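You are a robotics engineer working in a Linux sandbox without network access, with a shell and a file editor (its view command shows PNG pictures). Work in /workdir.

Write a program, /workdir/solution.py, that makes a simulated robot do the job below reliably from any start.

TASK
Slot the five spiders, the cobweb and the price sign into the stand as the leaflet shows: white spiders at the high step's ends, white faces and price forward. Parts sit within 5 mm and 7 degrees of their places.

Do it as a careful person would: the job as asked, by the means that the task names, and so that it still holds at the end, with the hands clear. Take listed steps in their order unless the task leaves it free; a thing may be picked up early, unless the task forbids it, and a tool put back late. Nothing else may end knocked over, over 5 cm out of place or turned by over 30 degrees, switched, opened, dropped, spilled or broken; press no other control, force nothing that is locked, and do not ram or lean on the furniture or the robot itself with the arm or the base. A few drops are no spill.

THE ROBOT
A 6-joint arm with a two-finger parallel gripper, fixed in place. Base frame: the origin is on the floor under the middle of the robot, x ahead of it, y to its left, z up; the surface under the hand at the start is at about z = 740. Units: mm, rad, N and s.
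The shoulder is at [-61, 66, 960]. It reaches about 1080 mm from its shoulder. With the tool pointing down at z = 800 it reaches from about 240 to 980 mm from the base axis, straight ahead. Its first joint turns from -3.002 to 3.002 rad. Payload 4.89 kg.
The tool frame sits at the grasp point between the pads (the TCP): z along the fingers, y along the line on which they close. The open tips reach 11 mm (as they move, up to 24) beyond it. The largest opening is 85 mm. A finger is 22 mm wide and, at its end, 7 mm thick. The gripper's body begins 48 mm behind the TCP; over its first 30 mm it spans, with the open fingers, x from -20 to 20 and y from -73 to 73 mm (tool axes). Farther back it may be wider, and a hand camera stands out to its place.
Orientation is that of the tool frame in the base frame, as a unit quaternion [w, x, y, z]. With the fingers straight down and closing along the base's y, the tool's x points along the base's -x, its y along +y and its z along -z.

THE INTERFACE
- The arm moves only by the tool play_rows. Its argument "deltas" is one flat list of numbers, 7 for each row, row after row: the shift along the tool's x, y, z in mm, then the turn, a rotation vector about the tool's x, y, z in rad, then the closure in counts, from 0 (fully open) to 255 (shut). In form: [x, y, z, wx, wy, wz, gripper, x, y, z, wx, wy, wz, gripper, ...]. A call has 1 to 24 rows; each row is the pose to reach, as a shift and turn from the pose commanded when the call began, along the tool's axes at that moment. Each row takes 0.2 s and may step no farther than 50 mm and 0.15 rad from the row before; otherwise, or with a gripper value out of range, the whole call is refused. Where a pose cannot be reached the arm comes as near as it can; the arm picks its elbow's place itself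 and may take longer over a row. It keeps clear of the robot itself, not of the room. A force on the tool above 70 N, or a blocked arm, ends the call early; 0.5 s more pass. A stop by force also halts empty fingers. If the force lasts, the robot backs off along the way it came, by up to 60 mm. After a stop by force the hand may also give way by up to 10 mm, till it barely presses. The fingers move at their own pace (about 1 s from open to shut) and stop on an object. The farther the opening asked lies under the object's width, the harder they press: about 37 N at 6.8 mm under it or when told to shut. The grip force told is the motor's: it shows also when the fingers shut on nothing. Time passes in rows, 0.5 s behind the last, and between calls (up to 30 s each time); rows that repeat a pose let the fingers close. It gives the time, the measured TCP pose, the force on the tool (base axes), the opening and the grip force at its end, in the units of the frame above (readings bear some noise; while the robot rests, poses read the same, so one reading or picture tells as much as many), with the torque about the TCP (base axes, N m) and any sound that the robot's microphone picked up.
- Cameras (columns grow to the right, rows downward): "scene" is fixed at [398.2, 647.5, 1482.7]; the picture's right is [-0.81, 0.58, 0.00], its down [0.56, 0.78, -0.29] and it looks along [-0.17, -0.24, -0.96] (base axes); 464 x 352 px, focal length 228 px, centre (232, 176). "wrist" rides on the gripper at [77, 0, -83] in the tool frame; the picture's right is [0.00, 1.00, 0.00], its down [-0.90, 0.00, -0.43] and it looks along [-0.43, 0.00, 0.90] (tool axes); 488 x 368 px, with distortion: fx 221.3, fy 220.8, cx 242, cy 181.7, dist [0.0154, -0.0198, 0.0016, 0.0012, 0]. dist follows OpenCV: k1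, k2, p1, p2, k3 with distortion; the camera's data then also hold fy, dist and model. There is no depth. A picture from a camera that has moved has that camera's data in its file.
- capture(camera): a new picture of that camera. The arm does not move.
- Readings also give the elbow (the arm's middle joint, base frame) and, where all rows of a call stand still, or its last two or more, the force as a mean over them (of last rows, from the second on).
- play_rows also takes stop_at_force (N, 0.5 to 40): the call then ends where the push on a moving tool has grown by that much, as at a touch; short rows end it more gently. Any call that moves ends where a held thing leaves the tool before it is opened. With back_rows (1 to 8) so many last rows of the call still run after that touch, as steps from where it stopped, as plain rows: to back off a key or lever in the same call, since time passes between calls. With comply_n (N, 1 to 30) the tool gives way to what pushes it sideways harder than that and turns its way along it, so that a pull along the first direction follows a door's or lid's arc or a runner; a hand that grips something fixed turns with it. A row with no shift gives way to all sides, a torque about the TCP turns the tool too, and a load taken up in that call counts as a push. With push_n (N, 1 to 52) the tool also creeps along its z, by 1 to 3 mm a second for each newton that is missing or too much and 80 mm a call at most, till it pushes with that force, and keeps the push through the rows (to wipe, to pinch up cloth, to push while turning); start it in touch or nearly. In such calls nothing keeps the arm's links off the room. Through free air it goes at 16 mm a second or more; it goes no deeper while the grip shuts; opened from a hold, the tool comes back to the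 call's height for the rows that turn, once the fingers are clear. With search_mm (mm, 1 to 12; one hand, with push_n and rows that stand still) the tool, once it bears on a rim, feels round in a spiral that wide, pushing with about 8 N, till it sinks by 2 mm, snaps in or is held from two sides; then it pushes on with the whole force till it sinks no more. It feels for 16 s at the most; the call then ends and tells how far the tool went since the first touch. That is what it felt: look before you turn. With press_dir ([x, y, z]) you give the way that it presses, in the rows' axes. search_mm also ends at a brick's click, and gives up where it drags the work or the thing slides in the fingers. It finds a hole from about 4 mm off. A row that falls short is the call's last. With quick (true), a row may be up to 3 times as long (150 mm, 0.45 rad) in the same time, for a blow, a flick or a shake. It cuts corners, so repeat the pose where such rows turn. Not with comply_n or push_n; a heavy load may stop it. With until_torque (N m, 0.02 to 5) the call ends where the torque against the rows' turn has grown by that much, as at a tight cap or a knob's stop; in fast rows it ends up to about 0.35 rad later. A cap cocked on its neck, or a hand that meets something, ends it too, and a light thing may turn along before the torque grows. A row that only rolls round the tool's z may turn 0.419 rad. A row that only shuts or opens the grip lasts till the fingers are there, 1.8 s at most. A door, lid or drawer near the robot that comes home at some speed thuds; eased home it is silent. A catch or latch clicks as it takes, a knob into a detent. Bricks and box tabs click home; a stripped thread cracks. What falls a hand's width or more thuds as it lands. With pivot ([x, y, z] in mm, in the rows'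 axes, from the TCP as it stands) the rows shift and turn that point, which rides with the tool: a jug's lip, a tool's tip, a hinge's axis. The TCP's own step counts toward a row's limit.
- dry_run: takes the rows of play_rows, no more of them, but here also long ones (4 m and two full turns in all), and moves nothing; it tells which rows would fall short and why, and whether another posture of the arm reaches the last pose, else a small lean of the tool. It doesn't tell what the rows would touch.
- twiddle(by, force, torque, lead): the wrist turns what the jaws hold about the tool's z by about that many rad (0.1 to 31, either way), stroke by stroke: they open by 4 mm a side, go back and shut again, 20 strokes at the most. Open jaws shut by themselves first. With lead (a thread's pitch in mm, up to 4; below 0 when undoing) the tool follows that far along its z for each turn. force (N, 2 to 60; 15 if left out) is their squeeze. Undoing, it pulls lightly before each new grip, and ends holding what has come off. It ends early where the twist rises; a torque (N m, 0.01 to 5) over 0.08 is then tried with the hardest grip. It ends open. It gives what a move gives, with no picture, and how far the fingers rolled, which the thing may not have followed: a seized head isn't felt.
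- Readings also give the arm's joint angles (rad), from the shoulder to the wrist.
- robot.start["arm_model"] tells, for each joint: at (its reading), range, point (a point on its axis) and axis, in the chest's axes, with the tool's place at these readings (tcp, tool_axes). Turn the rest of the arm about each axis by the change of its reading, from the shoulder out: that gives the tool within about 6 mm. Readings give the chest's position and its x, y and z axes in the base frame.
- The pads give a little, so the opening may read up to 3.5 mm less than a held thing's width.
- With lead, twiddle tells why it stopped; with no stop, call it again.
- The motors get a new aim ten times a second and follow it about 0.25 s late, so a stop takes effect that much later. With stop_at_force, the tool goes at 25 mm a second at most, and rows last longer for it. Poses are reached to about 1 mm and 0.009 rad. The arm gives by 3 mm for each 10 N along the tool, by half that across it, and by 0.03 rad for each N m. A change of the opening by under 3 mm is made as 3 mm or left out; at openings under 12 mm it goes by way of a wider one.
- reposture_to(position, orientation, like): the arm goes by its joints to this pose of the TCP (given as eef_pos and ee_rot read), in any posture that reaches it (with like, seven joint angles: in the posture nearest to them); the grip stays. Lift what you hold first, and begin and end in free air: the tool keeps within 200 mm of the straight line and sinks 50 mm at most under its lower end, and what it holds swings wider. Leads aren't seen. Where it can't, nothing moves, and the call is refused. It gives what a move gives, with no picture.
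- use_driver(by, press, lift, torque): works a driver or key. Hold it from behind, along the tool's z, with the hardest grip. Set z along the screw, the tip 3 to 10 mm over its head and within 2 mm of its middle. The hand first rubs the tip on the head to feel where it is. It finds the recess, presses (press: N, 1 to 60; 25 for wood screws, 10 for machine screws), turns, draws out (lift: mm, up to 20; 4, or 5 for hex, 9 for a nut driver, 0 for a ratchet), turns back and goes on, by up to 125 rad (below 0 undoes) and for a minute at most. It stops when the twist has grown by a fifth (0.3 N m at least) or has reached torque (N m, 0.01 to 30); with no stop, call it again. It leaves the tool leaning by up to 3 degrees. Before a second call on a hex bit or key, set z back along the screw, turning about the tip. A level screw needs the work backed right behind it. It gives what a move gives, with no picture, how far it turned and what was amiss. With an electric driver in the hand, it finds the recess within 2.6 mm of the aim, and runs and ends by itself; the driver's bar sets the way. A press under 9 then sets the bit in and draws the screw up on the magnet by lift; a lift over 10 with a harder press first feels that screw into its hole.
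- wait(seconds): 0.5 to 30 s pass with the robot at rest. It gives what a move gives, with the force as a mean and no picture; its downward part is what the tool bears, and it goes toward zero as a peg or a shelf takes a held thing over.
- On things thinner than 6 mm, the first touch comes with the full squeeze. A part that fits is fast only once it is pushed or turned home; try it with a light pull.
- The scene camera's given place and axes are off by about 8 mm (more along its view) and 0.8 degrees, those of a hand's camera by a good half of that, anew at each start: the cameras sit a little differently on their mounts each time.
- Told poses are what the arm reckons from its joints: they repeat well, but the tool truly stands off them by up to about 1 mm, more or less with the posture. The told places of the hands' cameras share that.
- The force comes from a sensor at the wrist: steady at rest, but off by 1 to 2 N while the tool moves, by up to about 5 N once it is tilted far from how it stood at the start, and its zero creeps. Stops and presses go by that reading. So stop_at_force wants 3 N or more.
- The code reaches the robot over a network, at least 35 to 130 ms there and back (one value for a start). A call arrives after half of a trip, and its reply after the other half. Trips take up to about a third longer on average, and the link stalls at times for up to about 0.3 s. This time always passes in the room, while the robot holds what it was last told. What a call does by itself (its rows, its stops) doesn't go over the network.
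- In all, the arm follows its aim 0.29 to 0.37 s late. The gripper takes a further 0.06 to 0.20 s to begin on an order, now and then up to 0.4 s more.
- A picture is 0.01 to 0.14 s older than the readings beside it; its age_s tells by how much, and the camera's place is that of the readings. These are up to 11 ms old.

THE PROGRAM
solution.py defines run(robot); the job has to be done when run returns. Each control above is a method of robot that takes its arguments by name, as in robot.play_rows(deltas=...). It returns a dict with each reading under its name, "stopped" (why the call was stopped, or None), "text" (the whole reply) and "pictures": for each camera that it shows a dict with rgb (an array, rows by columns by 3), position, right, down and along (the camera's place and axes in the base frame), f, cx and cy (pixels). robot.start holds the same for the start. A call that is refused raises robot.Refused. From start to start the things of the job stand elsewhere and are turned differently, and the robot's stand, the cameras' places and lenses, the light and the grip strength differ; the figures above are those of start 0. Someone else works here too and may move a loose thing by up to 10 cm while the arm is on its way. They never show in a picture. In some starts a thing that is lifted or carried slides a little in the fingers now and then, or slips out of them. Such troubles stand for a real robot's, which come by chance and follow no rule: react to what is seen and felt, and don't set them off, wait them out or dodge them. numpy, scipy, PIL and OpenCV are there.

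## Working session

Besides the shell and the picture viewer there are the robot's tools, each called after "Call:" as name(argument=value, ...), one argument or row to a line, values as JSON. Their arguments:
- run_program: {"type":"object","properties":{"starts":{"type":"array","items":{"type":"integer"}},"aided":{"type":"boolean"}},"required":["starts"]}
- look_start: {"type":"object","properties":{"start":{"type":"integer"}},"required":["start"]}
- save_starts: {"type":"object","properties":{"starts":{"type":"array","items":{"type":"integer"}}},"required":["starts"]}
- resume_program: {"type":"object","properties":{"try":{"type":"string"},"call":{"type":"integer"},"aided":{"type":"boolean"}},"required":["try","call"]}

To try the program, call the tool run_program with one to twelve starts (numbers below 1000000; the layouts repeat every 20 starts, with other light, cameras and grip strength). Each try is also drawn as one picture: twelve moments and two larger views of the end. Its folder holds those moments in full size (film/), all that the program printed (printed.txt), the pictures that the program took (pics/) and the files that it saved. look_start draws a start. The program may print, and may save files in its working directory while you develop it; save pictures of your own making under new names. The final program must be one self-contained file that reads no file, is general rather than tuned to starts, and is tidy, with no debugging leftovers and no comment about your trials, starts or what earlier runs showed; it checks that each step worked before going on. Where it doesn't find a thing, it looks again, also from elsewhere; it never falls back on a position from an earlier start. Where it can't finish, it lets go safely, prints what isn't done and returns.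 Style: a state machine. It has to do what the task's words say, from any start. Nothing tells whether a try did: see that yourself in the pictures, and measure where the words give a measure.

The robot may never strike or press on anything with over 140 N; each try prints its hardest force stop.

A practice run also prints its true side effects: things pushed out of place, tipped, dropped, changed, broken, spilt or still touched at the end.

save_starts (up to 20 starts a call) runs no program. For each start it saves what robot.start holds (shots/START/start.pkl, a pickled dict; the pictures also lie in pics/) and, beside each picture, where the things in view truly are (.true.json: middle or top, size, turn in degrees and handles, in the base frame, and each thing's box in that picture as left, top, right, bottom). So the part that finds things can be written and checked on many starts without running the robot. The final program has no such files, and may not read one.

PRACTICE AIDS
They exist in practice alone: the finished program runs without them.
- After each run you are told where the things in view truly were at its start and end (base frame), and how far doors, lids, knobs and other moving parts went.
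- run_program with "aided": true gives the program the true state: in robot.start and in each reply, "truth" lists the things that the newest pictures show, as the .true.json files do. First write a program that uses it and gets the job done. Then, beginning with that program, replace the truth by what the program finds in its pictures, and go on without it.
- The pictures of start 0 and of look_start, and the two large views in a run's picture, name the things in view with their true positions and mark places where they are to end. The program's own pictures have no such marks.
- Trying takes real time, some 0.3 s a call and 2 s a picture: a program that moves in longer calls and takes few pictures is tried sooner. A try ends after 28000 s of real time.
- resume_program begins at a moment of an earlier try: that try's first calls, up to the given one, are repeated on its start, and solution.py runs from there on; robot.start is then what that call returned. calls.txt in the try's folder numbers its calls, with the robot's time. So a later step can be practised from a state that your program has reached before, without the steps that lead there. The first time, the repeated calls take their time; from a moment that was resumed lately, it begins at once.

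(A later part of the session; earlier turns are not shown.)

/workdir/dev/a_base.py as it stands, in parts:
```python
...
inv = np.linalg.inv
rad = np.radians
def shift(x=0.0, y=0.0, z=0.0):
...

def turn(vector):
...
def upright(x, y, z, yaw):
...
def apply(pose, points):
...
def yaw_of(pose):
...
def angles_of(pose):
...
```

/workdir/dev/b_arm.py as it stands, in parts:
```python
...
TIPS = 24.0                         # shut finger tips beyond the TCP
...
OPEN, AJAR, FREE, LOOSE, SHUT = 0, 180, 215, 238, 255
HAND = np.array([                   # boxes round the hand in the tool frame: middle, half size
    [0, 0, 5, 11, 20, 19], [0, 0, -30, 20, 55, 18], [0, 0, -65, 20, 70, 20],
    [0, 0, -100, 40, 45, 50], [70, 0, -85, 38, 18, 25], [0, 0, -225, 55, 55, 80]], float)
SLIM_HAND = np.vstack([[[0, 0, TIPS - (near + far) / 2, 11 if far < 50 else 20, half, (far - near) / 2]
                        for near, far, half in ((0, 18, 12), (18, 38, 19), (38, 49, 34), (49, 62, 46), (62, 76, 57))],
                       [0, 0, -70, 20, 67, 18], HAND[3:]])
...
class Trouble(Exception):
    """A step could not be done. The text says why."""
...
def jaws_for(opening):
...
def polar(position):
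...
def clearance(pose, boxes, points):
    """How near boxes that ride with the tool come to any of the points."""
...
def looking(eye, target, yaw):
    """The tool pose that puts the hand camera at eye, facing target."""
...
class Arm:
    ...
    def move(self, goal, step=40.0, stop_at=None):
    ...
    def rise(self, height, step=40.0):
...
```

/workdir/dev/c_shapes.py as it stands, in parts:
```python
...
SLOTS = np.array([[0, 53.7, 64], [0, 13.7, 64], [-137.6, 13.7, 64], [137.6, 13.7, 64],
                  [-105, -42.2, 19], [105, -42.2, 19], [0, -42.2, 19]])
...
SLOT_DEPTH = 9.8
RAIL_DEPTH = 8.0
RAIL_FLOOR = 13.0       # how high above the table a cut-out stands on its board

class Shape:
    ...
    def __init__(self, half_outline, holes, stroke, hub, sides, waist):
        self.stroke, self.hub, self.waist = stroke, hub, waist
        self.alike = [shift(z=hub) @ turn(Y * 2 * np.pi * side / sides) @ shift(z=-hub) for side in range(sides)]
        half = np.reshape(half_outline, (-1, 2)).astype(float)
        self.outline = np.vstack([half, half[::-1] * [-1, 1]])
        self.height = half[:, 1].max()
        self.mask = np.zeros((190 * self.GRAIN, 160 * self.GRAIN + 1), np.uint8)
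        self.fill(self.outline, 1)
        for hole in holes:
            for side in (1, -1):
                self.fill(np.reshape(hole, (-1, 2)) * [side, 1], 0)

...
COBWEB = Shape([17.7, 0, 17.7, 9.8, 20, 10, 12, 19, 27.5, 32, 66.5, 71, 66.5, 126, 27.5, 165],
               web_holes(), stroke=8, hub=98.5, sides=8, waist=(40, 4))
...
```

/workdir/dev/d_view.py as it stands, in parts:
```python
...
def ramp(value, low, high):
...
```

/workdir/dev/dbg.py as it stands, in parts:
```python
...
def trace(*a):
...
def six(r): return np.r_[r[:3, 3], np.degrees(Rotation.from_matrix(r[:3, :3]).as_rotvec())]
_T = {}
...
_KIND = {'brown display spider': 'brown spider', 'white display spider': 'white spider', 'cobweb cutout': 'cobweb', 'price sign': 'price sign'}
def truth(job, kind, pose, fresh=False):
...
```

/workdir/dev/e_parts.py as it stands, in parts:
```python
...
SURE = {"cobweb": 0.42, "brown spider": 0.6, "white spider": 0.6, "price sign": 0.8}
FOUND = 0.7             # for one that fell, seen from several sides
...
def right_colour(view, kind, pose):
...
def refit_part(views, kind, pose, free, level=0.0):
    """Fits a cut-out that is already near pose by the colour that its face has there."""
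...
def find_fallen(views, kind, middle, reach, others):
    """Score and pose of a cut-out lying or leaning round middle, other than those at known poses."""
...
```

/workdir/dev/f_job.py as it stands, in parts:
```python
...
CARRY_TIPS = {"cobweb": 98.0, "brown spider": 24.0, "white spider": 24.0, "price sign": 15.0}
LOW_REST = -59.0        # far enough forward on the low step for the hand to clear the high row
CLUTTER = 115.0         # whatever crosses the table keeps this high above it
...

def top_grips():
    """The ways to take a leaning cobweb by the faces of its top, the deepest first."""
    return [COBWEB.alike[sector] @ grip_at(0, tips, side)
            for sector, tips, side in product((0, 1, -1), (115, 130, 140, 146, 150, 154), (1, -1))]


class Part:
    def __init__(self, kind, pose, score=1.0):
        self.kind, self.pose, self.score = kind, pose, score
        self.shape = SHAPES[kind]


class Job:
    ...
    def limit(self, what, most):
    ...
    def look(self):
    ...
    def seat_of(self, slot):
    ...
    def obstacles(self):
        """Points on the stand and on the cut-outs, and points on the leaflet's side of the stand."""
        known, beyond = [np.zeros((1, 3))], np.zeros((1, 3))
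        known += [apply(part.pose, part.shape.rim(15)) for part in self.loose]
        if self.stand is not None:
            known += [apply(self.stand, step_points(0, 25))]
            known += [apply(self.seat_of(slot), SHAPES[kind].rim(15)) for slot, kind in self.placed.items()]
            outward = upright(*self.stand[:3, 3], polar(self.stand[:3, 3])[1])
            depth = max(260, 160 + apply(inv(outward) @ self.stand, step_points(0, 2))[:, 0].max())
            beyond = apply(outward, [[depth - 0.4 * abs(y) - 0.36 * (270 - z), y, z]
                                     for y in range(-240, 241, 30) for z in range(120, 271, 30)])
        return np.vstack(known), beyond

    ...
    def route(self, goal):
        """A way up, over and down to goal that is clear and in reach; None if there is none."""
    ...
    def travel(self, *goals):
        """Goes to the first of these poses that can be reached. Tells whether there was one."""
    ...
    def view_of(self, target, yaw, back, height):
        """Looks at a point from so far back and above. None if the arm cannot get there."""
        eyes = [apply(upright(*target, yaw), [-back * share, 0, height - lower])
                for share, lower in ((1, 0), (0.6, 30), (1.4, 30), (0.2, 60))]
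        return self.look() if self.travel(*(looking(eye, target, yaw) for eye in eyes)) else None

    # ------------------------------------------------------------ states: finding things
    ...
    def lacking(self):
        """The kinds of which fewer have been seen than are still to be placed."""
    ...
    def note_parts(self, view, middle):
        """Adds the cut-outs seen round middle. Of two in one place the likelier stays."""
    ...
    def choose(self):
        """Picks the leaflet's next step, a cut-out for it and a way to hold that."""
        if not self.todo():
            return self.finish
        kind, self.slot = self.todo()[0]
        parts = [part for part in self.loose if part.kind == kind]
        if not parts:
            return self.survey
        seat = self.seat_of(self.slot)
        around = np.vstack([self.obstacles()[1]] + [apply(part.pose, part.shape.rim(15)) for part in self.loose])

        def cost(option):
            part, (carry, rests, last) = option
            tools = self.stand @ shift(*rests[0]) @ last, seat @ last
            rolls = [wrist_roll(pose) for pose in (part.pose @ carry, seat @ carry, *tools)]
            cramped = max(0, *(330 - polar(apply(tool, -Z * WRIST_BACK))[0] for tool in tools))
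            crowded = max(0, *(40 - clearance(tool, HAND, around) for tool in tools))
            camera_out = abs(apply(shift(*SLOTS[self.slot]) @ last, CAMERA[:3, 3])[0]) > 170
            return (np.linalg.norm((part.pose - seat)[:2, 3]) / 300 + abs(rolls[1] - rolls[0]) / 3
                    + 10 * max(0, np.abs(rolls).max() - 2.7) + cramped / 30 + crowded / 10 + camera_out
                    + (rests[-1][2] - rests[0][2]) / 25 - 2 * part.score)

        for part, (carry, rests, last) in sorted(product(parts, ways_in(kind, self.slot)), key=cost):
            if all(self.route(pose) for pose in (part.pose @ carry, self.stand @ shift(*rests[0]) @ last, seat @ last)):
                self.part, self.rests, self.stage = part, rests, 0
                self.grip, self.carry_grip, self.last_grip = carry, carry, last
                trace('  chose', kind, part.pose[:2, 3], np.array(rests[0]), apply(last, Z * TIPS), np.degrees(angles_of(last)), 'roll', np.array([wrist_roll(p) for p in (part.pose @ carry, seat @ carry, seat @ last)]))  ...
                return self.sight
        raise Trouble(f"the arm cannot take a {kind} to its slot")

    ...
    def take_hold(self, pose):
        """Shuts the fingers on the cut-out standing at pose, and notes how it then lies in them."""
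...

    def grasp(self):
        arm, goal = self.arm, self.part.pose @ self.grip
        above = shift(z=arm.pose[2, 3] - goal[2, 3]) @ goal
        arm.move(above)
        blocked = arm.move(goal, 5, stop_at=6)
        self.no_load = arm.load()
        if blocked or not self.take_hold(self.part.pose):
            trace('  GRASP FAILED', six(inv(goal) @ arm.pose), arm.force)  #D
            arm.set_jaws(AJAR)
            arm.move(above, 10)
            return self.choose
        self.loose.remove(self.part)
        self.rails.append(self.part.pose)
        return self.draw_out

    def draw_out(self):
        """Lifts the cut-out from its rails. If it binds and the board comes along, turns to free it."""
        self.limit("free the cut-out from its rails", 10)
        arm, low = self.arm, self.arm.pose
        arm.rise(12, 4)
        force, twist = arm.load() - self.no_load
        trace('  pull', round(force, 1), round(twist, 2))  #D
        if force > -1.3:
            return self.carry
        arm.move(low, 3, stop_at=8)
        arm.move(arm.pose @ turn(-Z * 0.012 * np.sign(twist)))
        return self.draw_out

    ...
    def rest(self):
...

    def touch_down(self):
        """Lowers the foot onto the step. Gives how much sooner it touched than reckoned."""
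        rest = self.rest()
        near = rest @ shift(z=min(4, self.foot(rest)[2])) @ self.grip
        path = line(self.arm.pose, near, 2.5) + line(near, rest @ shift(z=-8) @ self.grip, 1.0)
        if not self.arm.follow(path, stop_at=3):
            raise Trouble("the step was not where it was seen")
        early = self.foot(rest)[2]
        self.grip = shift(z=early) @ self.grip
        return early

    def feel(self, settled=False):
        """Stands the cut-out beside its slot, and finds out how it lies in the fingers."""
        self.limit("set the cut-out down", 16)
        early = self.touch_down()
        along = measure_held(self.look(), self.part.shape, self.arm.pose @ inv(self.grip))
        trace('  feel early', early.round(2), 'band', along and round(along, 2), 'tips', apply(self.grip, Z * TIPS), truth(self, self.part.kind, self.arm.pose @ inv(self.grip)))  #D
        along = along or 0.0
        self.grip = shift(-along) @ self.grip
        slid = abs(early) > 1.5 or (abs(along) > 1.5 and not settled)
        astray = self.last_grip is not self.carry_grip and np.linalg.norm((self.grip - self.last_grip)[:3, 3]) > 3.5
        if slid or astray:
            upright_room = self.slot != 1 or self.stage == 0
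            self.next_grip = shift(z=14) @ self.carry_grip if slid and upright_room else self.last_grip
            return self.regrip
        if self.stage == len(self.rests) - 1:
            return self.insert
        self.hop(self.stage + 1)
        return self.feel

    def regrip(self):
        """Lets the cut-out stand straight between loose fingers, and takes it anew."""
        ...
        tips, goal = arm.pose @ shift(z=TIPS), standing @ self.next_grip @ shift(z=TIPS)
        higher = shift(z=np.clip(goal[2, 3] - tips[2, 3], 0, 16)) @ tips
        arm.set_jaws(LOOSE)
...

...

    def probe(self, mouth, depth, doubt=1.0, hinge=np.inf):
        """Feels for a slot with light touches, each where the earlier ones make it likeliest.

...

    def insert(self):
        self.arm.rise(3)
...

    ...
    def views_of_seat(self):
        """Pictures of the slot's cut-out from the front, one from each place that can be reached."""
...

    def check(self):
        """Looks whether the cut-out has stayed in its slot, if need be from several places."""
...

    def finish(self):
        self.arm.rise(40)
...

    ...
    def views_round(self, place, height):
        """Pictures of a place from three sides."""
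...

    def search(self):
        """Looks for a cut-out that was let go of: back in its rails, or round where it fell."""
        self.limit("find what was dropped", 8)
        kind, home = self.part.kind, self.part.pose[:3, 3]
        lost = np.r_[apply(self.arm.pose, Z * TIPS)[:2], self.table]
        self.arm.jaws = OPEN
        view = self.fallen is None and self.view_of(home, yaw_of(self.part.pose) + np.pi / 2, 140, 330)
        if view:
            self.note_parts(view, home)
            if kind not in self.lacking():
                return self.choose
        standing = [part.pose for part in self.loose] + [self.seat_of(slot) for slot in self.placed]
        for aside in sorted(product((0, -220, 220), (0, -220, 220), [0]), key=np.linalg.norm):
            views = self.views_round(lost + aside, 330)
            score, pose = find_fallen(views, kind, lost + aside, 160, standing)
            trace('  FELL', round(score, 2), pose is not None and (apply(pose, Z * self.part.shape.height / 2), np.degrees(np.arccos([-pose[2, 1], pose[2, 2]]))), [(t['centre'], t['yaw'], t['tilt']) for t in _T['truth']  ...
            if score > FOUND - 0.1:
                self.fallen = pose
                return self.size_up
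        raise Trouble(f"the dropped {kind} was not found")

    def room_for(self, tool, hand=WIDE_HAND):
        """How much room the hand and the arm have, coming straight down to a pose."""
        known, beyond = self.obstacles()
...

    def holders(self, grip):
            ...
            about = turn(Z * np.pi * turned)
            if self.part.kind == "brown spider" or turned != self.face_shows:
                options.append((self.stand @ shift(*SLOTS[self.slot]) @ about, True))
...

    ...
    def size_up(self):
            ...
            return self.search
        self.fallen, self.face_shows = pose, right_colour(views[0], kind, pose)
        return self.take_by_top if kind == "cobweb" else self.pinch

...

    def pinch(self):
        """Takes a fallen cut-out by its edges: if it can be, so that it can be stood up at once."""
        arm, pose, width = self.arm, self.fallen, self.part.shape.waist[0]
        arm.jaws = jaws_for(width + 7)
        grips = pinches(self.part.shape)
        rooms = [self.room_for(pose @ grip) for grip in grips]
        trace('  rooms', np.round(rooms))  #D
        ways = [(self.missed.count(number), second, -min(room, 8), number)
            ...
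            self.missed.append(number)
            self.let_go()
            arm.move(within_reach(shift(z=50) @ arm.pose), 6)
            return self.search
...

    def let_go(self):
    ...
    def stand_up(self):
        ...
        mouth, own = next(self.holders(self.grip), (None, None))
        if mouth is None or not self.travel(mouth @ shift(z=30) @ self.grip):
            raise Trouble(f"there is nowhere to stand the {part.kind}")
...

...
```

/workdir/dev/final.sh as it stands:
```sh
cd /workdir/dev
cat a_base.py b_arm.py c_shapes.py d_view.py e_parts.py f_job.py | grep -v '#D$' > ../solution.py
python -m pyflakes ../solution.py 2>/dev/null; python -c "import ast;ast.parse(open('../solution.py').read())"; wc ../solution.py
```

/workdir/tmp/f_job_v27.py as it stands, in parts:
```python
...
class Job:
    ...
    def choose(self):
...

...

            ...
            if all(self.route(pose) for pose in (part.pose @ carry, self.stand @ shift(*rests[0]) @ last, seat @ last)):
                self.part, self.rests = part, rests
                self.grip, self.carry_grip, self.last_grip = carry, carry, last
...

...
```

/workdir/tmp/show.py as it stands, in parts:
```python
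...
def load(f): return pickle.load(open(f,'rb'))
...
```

```bash
cd /workdir/dev; cat > ed.py <<'E'
def sub(f,a,b):
    s=open(f).read(); assert s.count(a)==1,(f,a,s.count(a)); open(f,'w').write(s.replace(a,b))
def cut(f,a,b,new):
    s=open(f).read(); assert s.count(a)==1,(f,a,s.count(a)); i=s.index(a); j=s.index(b,i); open(f,'w').write(s[:i]+new+s[j:])
J='f_job.py'
E
python - <<'E'
from ed import *
sub(J,"higher = shift(z=np.clip(goal[2, 3] - tips[2, 3], 0, 16)) @ tips",
      "higher = shift(z=np.clip(max(goal[2, 3], rest[2, 3] + 40) - tips[2, 3], 0, 16)) @ tips   # frees the palm")
sub(J,"if force > -1.3:","if force > -2.4:")
sub(J,"arm.move(arm.pose @ turn(-Z * 0.012 * np.sign(twist)))","arm.move(arm.pose @ turn(-Z * 0.014 * np.sign(twist)))")
cut(J,"def top_grips():","class Part:",'')
sub('c_shapes.py',"self.height = half[:, 1].max()","self.height, self.crown = half[:, 1].max(), half[-1, 1]")
sub(J,'''            beyond = apply(outward, [[depth - 0.4 * abs(y) - 0.36 * (270 - z), y, z]
                                     for y in range(-240, 241, 30) for z in range(120, 271, 30)])
''','''            sheet = [[depth - 0.4 * abs(y) - 0.36 * (270 - z), y, z]
                     for y in range(-240, 241, 30) for z in range(120, 271, 30)]
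            roof = list(product(depth + np.arange(0, 301, 50), range(-350, 351, 50), [270]))
            beyond = apply(outward, sheet + roof)
''')
sub(J,'''        return self.look() if self.travel(*(looking(eye, target, yaw) for eye in eyes)) else None
''','''        tools, beyond = [looking(eye, target, yaw) for eye in eyes], self.obstacles()[1]
        return self.look() if self.travel(*(tool for tool in tools if clearance(tool, HAND, beyond) > 12)) else None
''')
# probe
cut(J,"    def probe(self","    def insert(self):",'''    def probe(self, mouth, depth, hinge=np.inf):
        """Feels for a slot with light touches, each where the earlier ones make it likeliest.

        Pushes the cut-out home there, and tells whether it went in. One that can swing about a
        hinge at some height is swung across the slot, not shifted.
        """
        arm = self.arm
        x, y = np.meshgrid(*[np.arange(-6, 6.1, 0.2)] * 2, indexing="ij")
        spread = (x / 1.3) ** 2 + (y / (1 + 80 / hinge)) ** 2
        belief = np.exp(-spread / 0.8) + 0.02 * np.exp(-spread / 8)
        for _ in range(8):
            best = uniform_filter(belief, 8).argmax()
            aim = mouth @ shift(x.flat[best], y.flat[best]) @ turn(X * y.flat[best] / hinge)
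            for _ in range(3):
                arm.move(aim @ shift(z=2.5) @ self.grip, 6)
                if np.abs(self.foot(aim)[:2]).max() < 0.45:
                    break
            free = arm.force
            arm.move(aim @ shift(z=-4) @ self.grip, 1.0, stop_at=3)
            trace('  peck', apply(inv(mouth), aim[:3, 3])[:2], self.foot(mouth), (arm.force - free) @ mouth[:3, :3])  #D
            if self.foot(mouth)[2] < -0.5:
                arm.move(aim @ shift(z=-depth - 2) @ self.grip, 1.0, stop_at=7)
                trace('  push', self.foot(mouth), (arm.force - free) @ mouth[:3, :3])  #D
            foot = self.foot(mouth)
            if foot[2] < -5.5:
                return True
            miss = np.maximum(np.abs(x - foot[0]), np.abs(y - foot[1]))
            if foot[2] < -0.5:      # caught on the chamfer, which pushes toward the middle
                push = (arm.force - free) @ mouth[:3, :3]
                toward = ramp((x - foot[0]) * push[0] + (y - foot[1]) * push[1], -0.4, 0.4)
                belief *= 0.05 + ramp(miss, 2.2, 1.5) * ramp(miss, 0.2, 0.8) * toward
            else:
                belief *= 0.1 + ramp(miss, 0.7, 1.3)
            arm.rise(3 - foot[2])
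            if foot[2] > 1:         # it has slid in the fingers
                break
        return False

''')
cut(J,"    def touch_down(self):","        near = rest",'''    def touch_down(self, rest):
        """Lowers the foot onto a place. Gives how much sooner it touched than reckoned."""
''')
sub(J,"early = self.touch_down()","early = self.touch_down(self.rest())")
sub(J,"        self.touch_down()\n","        self.touch_down(self.rest())\n")
sub(J,'raise Trouble("the step was not where it was seen")','raise Trouble("nothing was felt where the cut-out was to stand")')
cut(J,"    def check(self):","    def finish(self):",'''    def is_seated(self, pose):
        x, y, z = apply(inv(self.seat_of(self.slot)), pose[:3, 3])
        return abs(x) < 4 and abs(y) < 5 and abs(z) < 7.5 and pose[2, 2] > np.cos(rad(6))

    def check(self):
        """Looks whether the cut-out has stayed in its slot, if need be from several places."""
        seat, kind = self.seat_of(self.slot), self.part.kind
        self.arm.jaws = AJAR
        for view in filter(None, self.views_of_seat()):
            pose, score = refit_part([view], kind, seat, (0, 2, 3, 4))
            trace('  seated', self.slot, round(score, 2), six(inv(seat) @ pose), right_colour(view, kind, pose), truth(self, kind, seat))  #D
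            if score > SURE[kind] and self.is_seated(pose):
                self.setbacks = 0
                return self.choose
        del self.placed[self.slot]
        self.fallen = seat
        return self.size_up

''')
cut(J,"    def search(self):","    def room_for(",'''    def search(self):
        """Looks for a cut-out that was let go of: back in its rails, or round where it fell."""
        self.limit("find what was dropped", 8)
        kind, home = self.part.kind, self.part.pose[:3, 3]
        last = self.arm.pose @ shift(z=TIPS) if self.fallen is None else self.fallen @ shift(z=self.part.shape.hub)
        lost = upright(*last[:2, 3], self.table, polar(last[:3, 3])[1])
        self.arm.jaws = OPEN
        view = self.fallen is None and self.view_of(home, yaw_of(self.part.pose) + np.pi / 2, 140, 330)
        if view:
            self.note_parts(view, home)
            if kind not in self.lacking():
                return self.choose
        standing = [part.pose for part in self.loose] + [self.seat_of(slot) for slot in self.placed]
        for aside in ((0, 0, 0), (-120, 0, 0), (0, 200, 0), (0, -200, 0), (150, 0, 0)):
            views = self.views_round(apply(lost, aside), 330)
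            score, pose = find_fallen(views, kind, apply(lost, aside), 160, standing)
            trace('  FELL', round(score, 2), pose is not None and (apply(pose, Z * self.part.shape.height / 2), np.degrees(np.arccos([-pose[2, 1], pose[2, 2]]))), [(t['centre'], t['yaw'], t['tilt']) for t in _T['truth'] or [] if _KIND.get(t['name']) == self.part.kind and t['tilt'] not in range(86, 95)], 'from', home)  #D
            if score > FOUND - 0.1:
                self.fallen = pose
                return self.size_up
        raise Trouble(f"the dropped {kind} was not found")

''')
cut(J,"        self.fallen, self.face_shows = pose, right_colour(views[0]","    def pinch(self):",'''        facing = max(views, key=lambda view: -apply(inv(pose), view.pose[:3, 3])[1])
        self.fallen, self.face_shows = pose, right_colour(facing, kind, pose)
        if self.is_seated(pose) and any(np.allclose(seen, self.seat_of(self.slot), atol=8) and seen[:3, 1] @ self.stand[:3, 1] > 0
                                        for seen in self.fronts()):
            self.placed[self.slot], self.fallen = kind, None
            return self.choose
        return self.take_by_faces

    def fronts(self):
        """The poses of the fallen cut-out that have a face in front that may be in front."""
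        return [self.fallen @ turn(Z * np.pi * back) for back in (False, True)
                if back != self.face_shows or self.part.kind in ALIKE_BEHIND]

    def take_by_faces(self):
        """Takes a cut-out that stands or leans as it would from its rails, if its top is free."""
        arm, shape = self.arm, self.part.shape
        arm.jaws = jaws_for(10)
        grips = [(shape.alike[sector] @ shift(z=shape.crown - depth - CARRY_TIPS[self.part.kind]) @ self.carry_grip, depth)
                 for sector, depth in product((0, 1, -1) if shape is COBWEB else [0], (42, 33, 25, 19, 15, 11))]
        for (grip, depth), pose in product(grips + [(self.last_grip, 40)], self.fronts()):
            goal = pose @ grip
            near = goal @ shift(z=-depth - 20)
            if (min(self.room_for(tool, SLIM_HAND) for tool in (goal, near)) > 2 and self.route(goal)
                    and self.route(self.seat_of(self.slot) @ grip) and self.travel(near)):
                break
        else:
            return self.pinch
        trace('  by faces', depth, np.degrees(angles_of(grip)))  #D
        if not self.close_on(pose, goal):
            trace('  TOP FAILED', six(inv(goal) @ arm.pose), arm.force)  #D
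            arm.jaws = jaws_for(10)
            arm.move(near, 3)
            return self.pinch if self.visits["pick the cut-out up", self.slot] % 3 == 0 else self.size_up
        self.fallen = None
        return self.draw_out

''')
sub(J,'''        if self.is_seated(pose) and any(np.allclose(seen, self.seat_of(self.slot), atol=8) and seen[:3, 1] @ self.stand[:3, 1] > 0
                                        for seen in self.fronts()):
''','''        if any(self.is_seated(front) for front in self.fronts()):
''')
sub(J,'''        x, y, z = apply(inv(self.seat_of(self.slot)), pose[:3, 3])
        return abs(x) < 4 and abs(y) < 5 and abs(z) < 7.5 and pose[2, 2] > np.cos(rad(6))
''','''        off = inv(self.seat_of(self.slot)) @ pose
        return all(np.abs(off[:3, 3]) < (4, 5, 7.5)) and off.diagonal().min() > np.cos(rad(6))
''')
cut(J,"    def grasp(self):","            trace('  GRASP",'''    def close_on(self, pose, goal):
        """Slides the fingers over the cut-out at pose and takes hold. Tells whether that worked."""
        blocked = self.arm.move(goal, 4, stop_at=5)
        self.no_load, self.stage = self.arm.load(), 0
        return not blocked and self.take_hold(pose)

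    def grasp(self):
        arm, goal = self.arm, self.part.pose @ self.grip
        above = shift(z=arm.pose[2, 3] - goal[2, 3]) @ goal
        arm.move(above)
        if not self.close_on(self.part.pose, goal):
''')
sub(J,"self.part, self.rests, self.stage = part, rests, 0","self.part, self.rests = part, rests")
sub(J,"LOW_REST = ",'ALIKE_BEHIND = ("cobweb", "brown spider")      # these look the same from both sides\nLOW_REST = ')
sub(J,'''if self.part.kind == "brown spider" or turned != self.face_shows:''','''if turned != self.face_shows or self.part.kind in ALIKE_BEHIND:''')
sub(J,'''        arm.jaws = jaws_for(width + 7)
''','''        arm.jaws = jaws_for(width + 7)
        if min(np.linalg.norm((pose - self.seat_of(slot))[:3, 3]) for slot in range(len(SLOTS))) < 12:
            raise Trouble(f"the {self.part.kind} is stuck askew in the stand")
''')
cut(J,"        if mouth is None or not self.travel(mouth @ shift(z=30) @ self.grip):","        self.let_go()\n        arm.move(shift(*mouth",'''        if mouth is None or not self.travel(mouth @ shift(0, -12, 30) @ self.grip):
            raise Trouble(f"there is nowhere to stand the {part.kind}")
        view = self.look()
        pose, score = refit_part([view], part.kind, arm.pose @ inv(self.grip), (0, 2, 4), hinge)
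        trace('  in hand', own, round(score, 2), six(self.grip @ inv(arm.pose) @ pose), truth(self, part.kind, pose), arm.reading['finger_gap'])  #D
        if score > SURE[part.kind] - 0.1:
            self.grip = inv(pose) @ arm.pose
        believed, self.face_shows = self.face_shows, right_colour(view, part.kind, pose)
        if believed != self.face_shows and part.kind not in ALIKE_BEHIND:
            return self.stand_up
        beside = mouth @ shift(0, -12, 0 if own else -RAIL_HEIGHT)
        arm.move(beside @ shift(z=8) @ self.grip, 6)
        early = self.touch_down(beside)
        trace('  touched', early)  #D
        arm.rise(3 + mouth[2, 3] - beside[2, 3], 4)
        if not self.probe(mouth, SLOT_DEPTH if own else RAIL_DEPTH, hinge):
            arm.rise(15, 6)
            return self.stand_up
''')
sub('c_shapes.py',"RAIL_DEPTH = 8.0\n","RAIL_DEPTH, RAIL_HEIGHT = 8.0, 10.0\n")
E
grep -n 'top_grips\|take_by_top' *.py | grep -v '^t_'; sed -n '/def holders/,/def size_up/p' f_job.py | head -20; python tmp 2>/dev/null; python /workdir/tmp/show.py /workdir/tmp/a.png 2.5 1 ../runs/033_start22/v004.pkl
```

```text
    def holders(self, grip):
        """Where a pinched cut-out can be stood, best first: the mouth, and whether of its own slot."""
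        options = []
        for turned in (False, True) if self.part.shape is not COBWEB and grip[2, 2] < -0.45 else ():
            about = turn(Z * np.pi * turned)
            if turned != self.face_shows or self.part.kind in ALIKE_BEHIND:
                options.append((self.stand @ shift(*SLOTS[self.slot]) @ about, True))
            options += [(rail @ shift(z=RAIL_DEPTH) @ about, False) for rail in self.rails
                        if all(np.linalg.norm((rail - part.pose)[:3, 3]) > 30 for part in self.loose)]
        rooms = [self.room_for(mouth @ shift(z=-SLOT_DEPTH) @ grip) for mouth, _ in options]
        order = np.argsort([-min(room, 20) - 10 * own for room, (_, own) in zip(rooms, options)], kind="stable")
        trace('  holders', [(round(r), o[1]) for r, o in zip(rooms, options)])  #D
        return (options[i] for i in order if rooms[i] > 4
                and all(self.route(options[i][0] @ shift(0, y, z) @ grip) for y, z in ((0, -SLOT_DEPTH), (-30, 60))))

    def lays(self, grip):
        """Where a pinched cut-out can be laid so as to take it better, best first.

        The cobweb is leant on the high step, with its top jutting out. The others lie flat.
        """
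```

```bash
cd /workdir/dev && cat mk.sh final.sh res.sh st.sh rs.sh && sh mk.sh && wc -l *.py ../solution.py && python -c "import ast;ast.parse(open('/workdir/solution.py').read())"
```

```text
cd /workdir/dev
cat a_base.py b_arm.py c_shapes.py d_view.py e_parts.py f_job.py dbg.py $1 > ../solution.py
python -c "import ast;ast.parse(open('../solution.py').read())"
cd /workdir/dev
cat a_base.py b_arm.py c_shapes.py d_view.py e_parts.py f_job.py | grep -v '#D$' > ../solution.py
python -m pyflakes ../solution.py 2>/dev/null; python -c "import ast;ast.parse(open('../solution.py').read())"; wc ../solution.py
# usage: res.sh run_folder call [extra files]
cd /workdir/dev
python -c "
import base64,sys
print('_RESUME = (%d, %r)' % (int('$2'), base64.b64encode(open('../runs/$1/s%03d.pkl' % int('$2'),'rb').read()).decode()))" > /tmp/res.py
sh mk.sh "/tmp/res.py $3 $4"
cd /workdir; for d in runs/$1_start*; do echo == $d; grep -h 'DROP\|FELL\|SKIP\|TROUBLE\|return_to_rest\|GRASP\|!!' $d/log.txt | uniq | cut -c1-${W:-200} | head -${N:-12}; echo -n 'early: '; grep 'feel early' $d/log.txt | awk '{printf "%.0f ", $3}' | cut -c1-120; echo -n ' pull: ';  grep '  pull' $d/log.txt | awk '{printf "%.1f ", $2}';  echo picks $(grep -c '> carry' $d/log.txt) pecks $(grep -c peck $d/log.txt) placed $(grep -c released $d/log.txt) checks $(grep -c seated $d/log.txt) noroute $(grep -c 'no route' $d/log.txt); done
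# short recovery log
cd /workdir/runs; for d in "$@"; do echo "=== $d"; grep 'DROP\|FELL\|SKIP\|TROUBLE\|pinched\|in hand\|!!\|GRASP\|TOP\|propped\|seated\|peck'"$X" $d/log.txt | sed 's/array//g; s/np.float64//g; s/  */ /g; s/from \[.*//; s/moved.*//; s/^ peck.*/p/; s/^ seated \([0-9]\) \([0-9.]*\).*/ seated \1 \2/; s/^ pinched \([0-9.]*\).*/ pinched \1/; s/^ FELL \([0-9.]*\) .*\]))/ FELL \1/; s/^ in hand \(.*\) \[.*\] T\(.*\) h .*/ hand \1\2/;s/| ee_rot.*joint angles/ j/; s/| elbow[^|]*|//; s/| joints allow.*//' | cut -c1-${W:-200} | tr '\n' ';' | sed 's/DROP/\nDROP/g; s/p;/p/g'; echo; done
    62 a_base.py
   193 b_arm.py
    89 c_shapes.py
   197 d_view.py
    70 dbg.py
    38 e_collect.py
    25 e_drop.py
   249 e_parts.py
    15 e_reach.py
    18 e_swing.py
    15 e_t.py
     5 ed.py
   758 f_job.py
    18 load.py
    26 t_ba.py
    16 t_cal.py
    25 t_cal2.py
    14 t_f2.py
     9 t_fall.py
    23 t_hand.py
     8 t_k.py
    19 t_lay.py
     3 t_r2.py
    28 t_rail.py
    20 t_res.py
    35 t_route.py
    14 t_scan.py
    23 t_score.py
    57 t_score2.py
    12 t_score3.py
    10 t_shape.py
    19 t_sign.py
    32 t_sim.py
  1618 ../solution.py
  3763 total
```

```bash
cd /workdir/dev && cat a_base.py b_arm.py
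```

```text
"""Slots five spiders, a cobweb and a price sign into a stepped stand, in the leaflet's order.

Lengths are in mm, angles in rad, poses are 4x4 matrices in the base frame. The stand and the
cut-outs share one convention: x to the right seen from the front, y to the back, z up.
"""
from contextlib import suppress
from functools import lru_cache
from itertools import product

import cv2
import numpy as np
from scipy.ndimage import grey_closing, map_coordinates, uniform_filter, uniform_filter1d
from scipy.optimize import least_squares, minimize
from scipy.spatial.transform import Rotation
from scipy.stats import siegelslopes

# ---------------------------------------------------------------- geometry

X, Y, Z = np.eye(3)
inv = np.linalg.inv
rad = np.radians


def shift(x=0.0, y=0.0, z=0.0):
    pose = np.eye(4)
    pose[:3, 3] = x, y, z
    return pose


def turn(vector):
    pose = np.eye(4)
    pose[:3, :3] = cv2.Rodrigues(np.array(vector, float))[0]
    return pose


def upright(x, y, z, yaw):
    return shift(x, y, z) @ turn(Z * yaw)


def apply(pose, points):
    return np.asarray(points, float) @ pose[:3, :3].T + pose[:3, 3]


def yaw_of(pose):
    return np.arctan2(-pose[0, 1], pose[1, 1])


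def wrap(angle):
    return (angle + np.pi) % (2 * np.pi) - np.pi


def attitude(yaw, tilt=0.0, lean=0.0):
    """The tool pointing down, then tilted in the plane of its pads and leant across it."""
    return turn(Z * yaw) @ turn(X * lean) @ turn(Y * (np.pi - tilt))


def angles_of(pose):
    yaw, lean = yaw_of(pose), np.arcsin(pose[2, 1])
    along = attitude(yaw, 0, lean)[:3, :3].T @ pose[:3, 2]
    return np.array([yaw, np.arctan2(-along[0], along[2]), lean])


# ---------------------------------------------------------------- the arm

TABLE = 740.0
TIPS = 24.0                         # shut finger tips beyond the TCP
SHOULDER = np.array([60.0, 0.0, 960.0])     # on the first joint's axis
ARM_FOLDED, ARM_LENGTH = 165.0, 805.0
WRIST_BACK, WRIST_ASIDE, WRIST_AHEAD = 242.0, 134.0, 100.0
CAMERA = shift(77, 0, -83) @ turn(Y * -0.4446) @ turn(Z * np.pi / 2)
OPEN, AJAR, FREE, LOOSE, SHUT = 0, 180, 215, 238, 255
HAND = np.array([                   # boxes round the hand in the tool frame: middle, half size
    [0, 0, 5, 11, 20, 19], [0, 0, -30, 20, 55, 18], [0, 0, -65, 20, 70, 20],
    [0, 0, -100, 40, 45, 50], [70, 0, -85, 38, 18, 25], [0, 0, -225, 55, 55, 80]], float)
SLIM_HAND = np.vstack([[[0, 0, TIPS - (near + far) / 2, 11 if far < 50 else 20, half, (far - near) / 2]
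                        for near, far, half in ((0, 18, 12), (18, 38, 19), (38, 49, 34), (49, 62, 46), (62, 76, 57))],
                       [0, 0, -70, 20, 67, 18], HAND[3:]])
WIDE_HAND = np.vstack([[0, 0, -8, 11, 48, 10], [0, 0, -35, 15, 70, 17], [0, 0, -65, 20, 73, 20], HAND[3:]])


class Trouble(Exception):
    """A step could not be done. The text says why."""


class Dropped(Trouble):
    """The fingers lost what they held."""


def jaws_for(opening):
    return round(SHUT - 3 * opening)


def tips_at(opening):
    """How far the finger tips reach beyond the TCP at an opening."""
    return np.sqrt(57.5 ** 2 - (opening / 2 - 5.7) ** 2) - 33


def polar(position):
    x, y = position[:2] - SHOULDER[:2]
    return np.hypot(x, y), np.arctan2(y, x)


def heading(pose):
    """The first joint's angle at a tool pose."""
    radius, bearing = polar(apply(pose, -Z * WRIST_BACK))
    return bearing - np.arcsin(min(1.0, WRIST_ASIDE / radius))


def wrist_roll(pose):
    """The last joint's angle at a tool pose. It cannot pass through half a turn."""
    across = turn(Z * heading(pose))[:3, 1]
    return np.arctan2(across @ pose[:3, 0], across @ pose[:3, 1])


def stretch(pose):
    """From the shoulder to the fourth joint at a tool pose: how far out, and how far up."""
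    outward, across = turn(Z * heading(pose))[:3, :2].T
    ahead = np.cross(pose[:3, 2], across)
    joint = apply(pose, -Z * WRIST_BACK) - WRIST_AHEAD * ahead / np.linalg.norm(ahead) - SHOULDER
    return joint @ outward, joint[2]


def within_reach(pose):
    """The pose, drawn toward the base as far as the stretched arm needs it."""
    out, up = stretch(pose)
    return shift(*turn(Z * heading(pose))[:3, 0] * min(0, np.sqrt(ARM_LENGTH ** 2 - up ** 2) - out)) @ pose


def leeway(pose):
    """Roughly how far the tool can go from a pose before a joint is at its end."""
    span = np.hypot(*stretch(pose))
    return min(span - ARM_FOLDED, ARM_LENGTH + 8 - span, 100 * (2.97 - abs(wrist_roll(pose))))


def line(start, goal, step, bow=0.0, hump=0.0):
    """Poses from start to goal, turning the way round that the wrist allows.

    The way is straight, or bowed away from the base and humped upward by so much.
    """
    first, last = (np.r_[pose[:3, 3], angles_of(pose)] for pose in (start, goal))
    for values, pose in ((first, start), (last, goal)):
        values[3] = heading(pose) + wrap(values[3] - heading(pose))
    change = last - first
    length = np.linalg.norm(change[:3]) + 3 * (abs(bow) + hump)
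    count = int(max(length / step, np.abs(change[3:]).sum() / 0.12)) + 1
    detour = apply(turn(Z * polar(first + change / 2)[1]), [bow, 0, hump])
    poses = []
    for share in np.arange(1, count + 1) / count:
        values = first + change * share
        poses.append(shift(*values[:3] + detour * np.sin(np.pi * share)) @ attitude(*values[3:]))
    return poses


def clearance(pose, boxes, points):
    """How near boxes that ride with the tool come to any of the points."""
    beyond = np.abs(apply(inv(pose), points)[:, None] - boxes[:, :3]) - boxes[:, 3:]
    return np.linalg.norm(np.maximum(beyond, 0), axis=2).min()


def lowest(pose, boxes):
    """How far down boxes that ride with the tool reach."""
    return (apply(pose, boxes[:, :3])[:, 2] - boxes[:, 3:] @ np.abs(pose[2, :3])).min()


def looking(eye, target, yaw):
    """The tool pose that puts the hand camera at eye, facing target."""
    along = (target - eye) / np.linalg.norm(target - eye)
    right = turn(Z * yaw)[:3, 1]
    right = right - along * (right @ along)
    right /= np.linalg.norm(right)
    camera = shift(*eye)
    camera[:3, :3] = np.column_stack([right, np.cross(along, right), along])
    return camera @ inv(CAMERA)


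class Arm:
    def __init__(self, robot):
        self.robot = robot
        self.reading = robot.start
        self.jaws, self.shut = OPEN, False

    @property
    def pose(self):
        w, x, y, z = self.reading["ee_rot"]
        return shift(*self.reading["eef_pos"]) @ turn(Rotation.from_quat([x, y, z, w]).as_rotvec())

    @property
    def force(self):
        return np.array(self.reading["wrist_force"])

    @property
    def holding(self):
        return self.jaws == SHUT and self.reading["finger_gap"] > 1.2

    def rows(self, poses):
        back, rows, before = inv(self.pose), [], np.zeros(3)
        for pose in poses:
            step = back @ pose
            vector = Rotation.from_matrix(step[:3, :3]).as_rotvec()
            if np.linalg.norm(vector - before) > np.pi:     # past half a turn: go on the same way round
                vector *= 1 - 2 * np.pi / np.linalg.norm(vector)
            rows += [*step[:3, 3], *vector, self.jaws]
            before = vector
        return [float(value) for value in rows]

    def can_follow(self, path):
        sparse = [path[i] for i in np.unique(np.linspace(0, len(path) - 1, 24).astype(int))]
        try:
            reply = self.robot.dry_run(deltas=self.rows(sparse))
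            if reply.get("would fall short"): trace('  dry', reply['text'].replace('\n', ' | ')[17:120], sparse[-1][:3, 3].round())  #D
            return not reply.get("would fall short")
        except self.robot.Refused:
            trace('  dry refused')  #D
            return False

    def follow(self, path, stop_at=None):
        """Goes through these poses. Tells whether a touch of stop_at newtons ended it early."""
        options = {"stop_at_force": stop_at} if stop_at else {}
        held = self.holding and self.shut
        self.shut = self.jaws == SHUT
        for part in np.array_split(path, -(-len(path) // 24)):
            try:
                self.reading = self.robot.play_rows(deltas=self.rows(part), **options)
            except self.robot.Refused as refusal:
                raise Trouble(f"a move was refused: {refusal}")
            stopped = self.reading["stopped"]
            if (held and not self.holding) or "left the tool" in (stopped or ""):
                raise Dropped("it slipped out of the fingers")
            if stopped and stop_at and "as was asked" in stopped:
                return True
            if stopped or "out of reach" in self.reading["text"]:
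                trace('  !!', self.reading['text'].replace('\n', ' | '))  #D
                raise Trouble(stopped or "the arm fell short")
        return False

    def move(self, goal, step=40.0, stop_at=None):
        return self.follow(line(self.pose, goal, step), stop_at)

    def rise(self, height, step=40.0):
        self.move(shift(z=height) @ self.pose, step)

    def set_jaws(self, jaws):
        self.jaws = jaws
        self.follow([self.pose])

    def load(self):
        """The upward force on the tool at rest, and the torque about the vertical."""
        self.follow([self.pose] * 3)
        return np.array([self.force[2], self.reading["torque"][2]])

    def picture(self):
        self.follow([self.pose])
        return self.robot.capture(camera="wrist")["pictures"]["wrist"]
```

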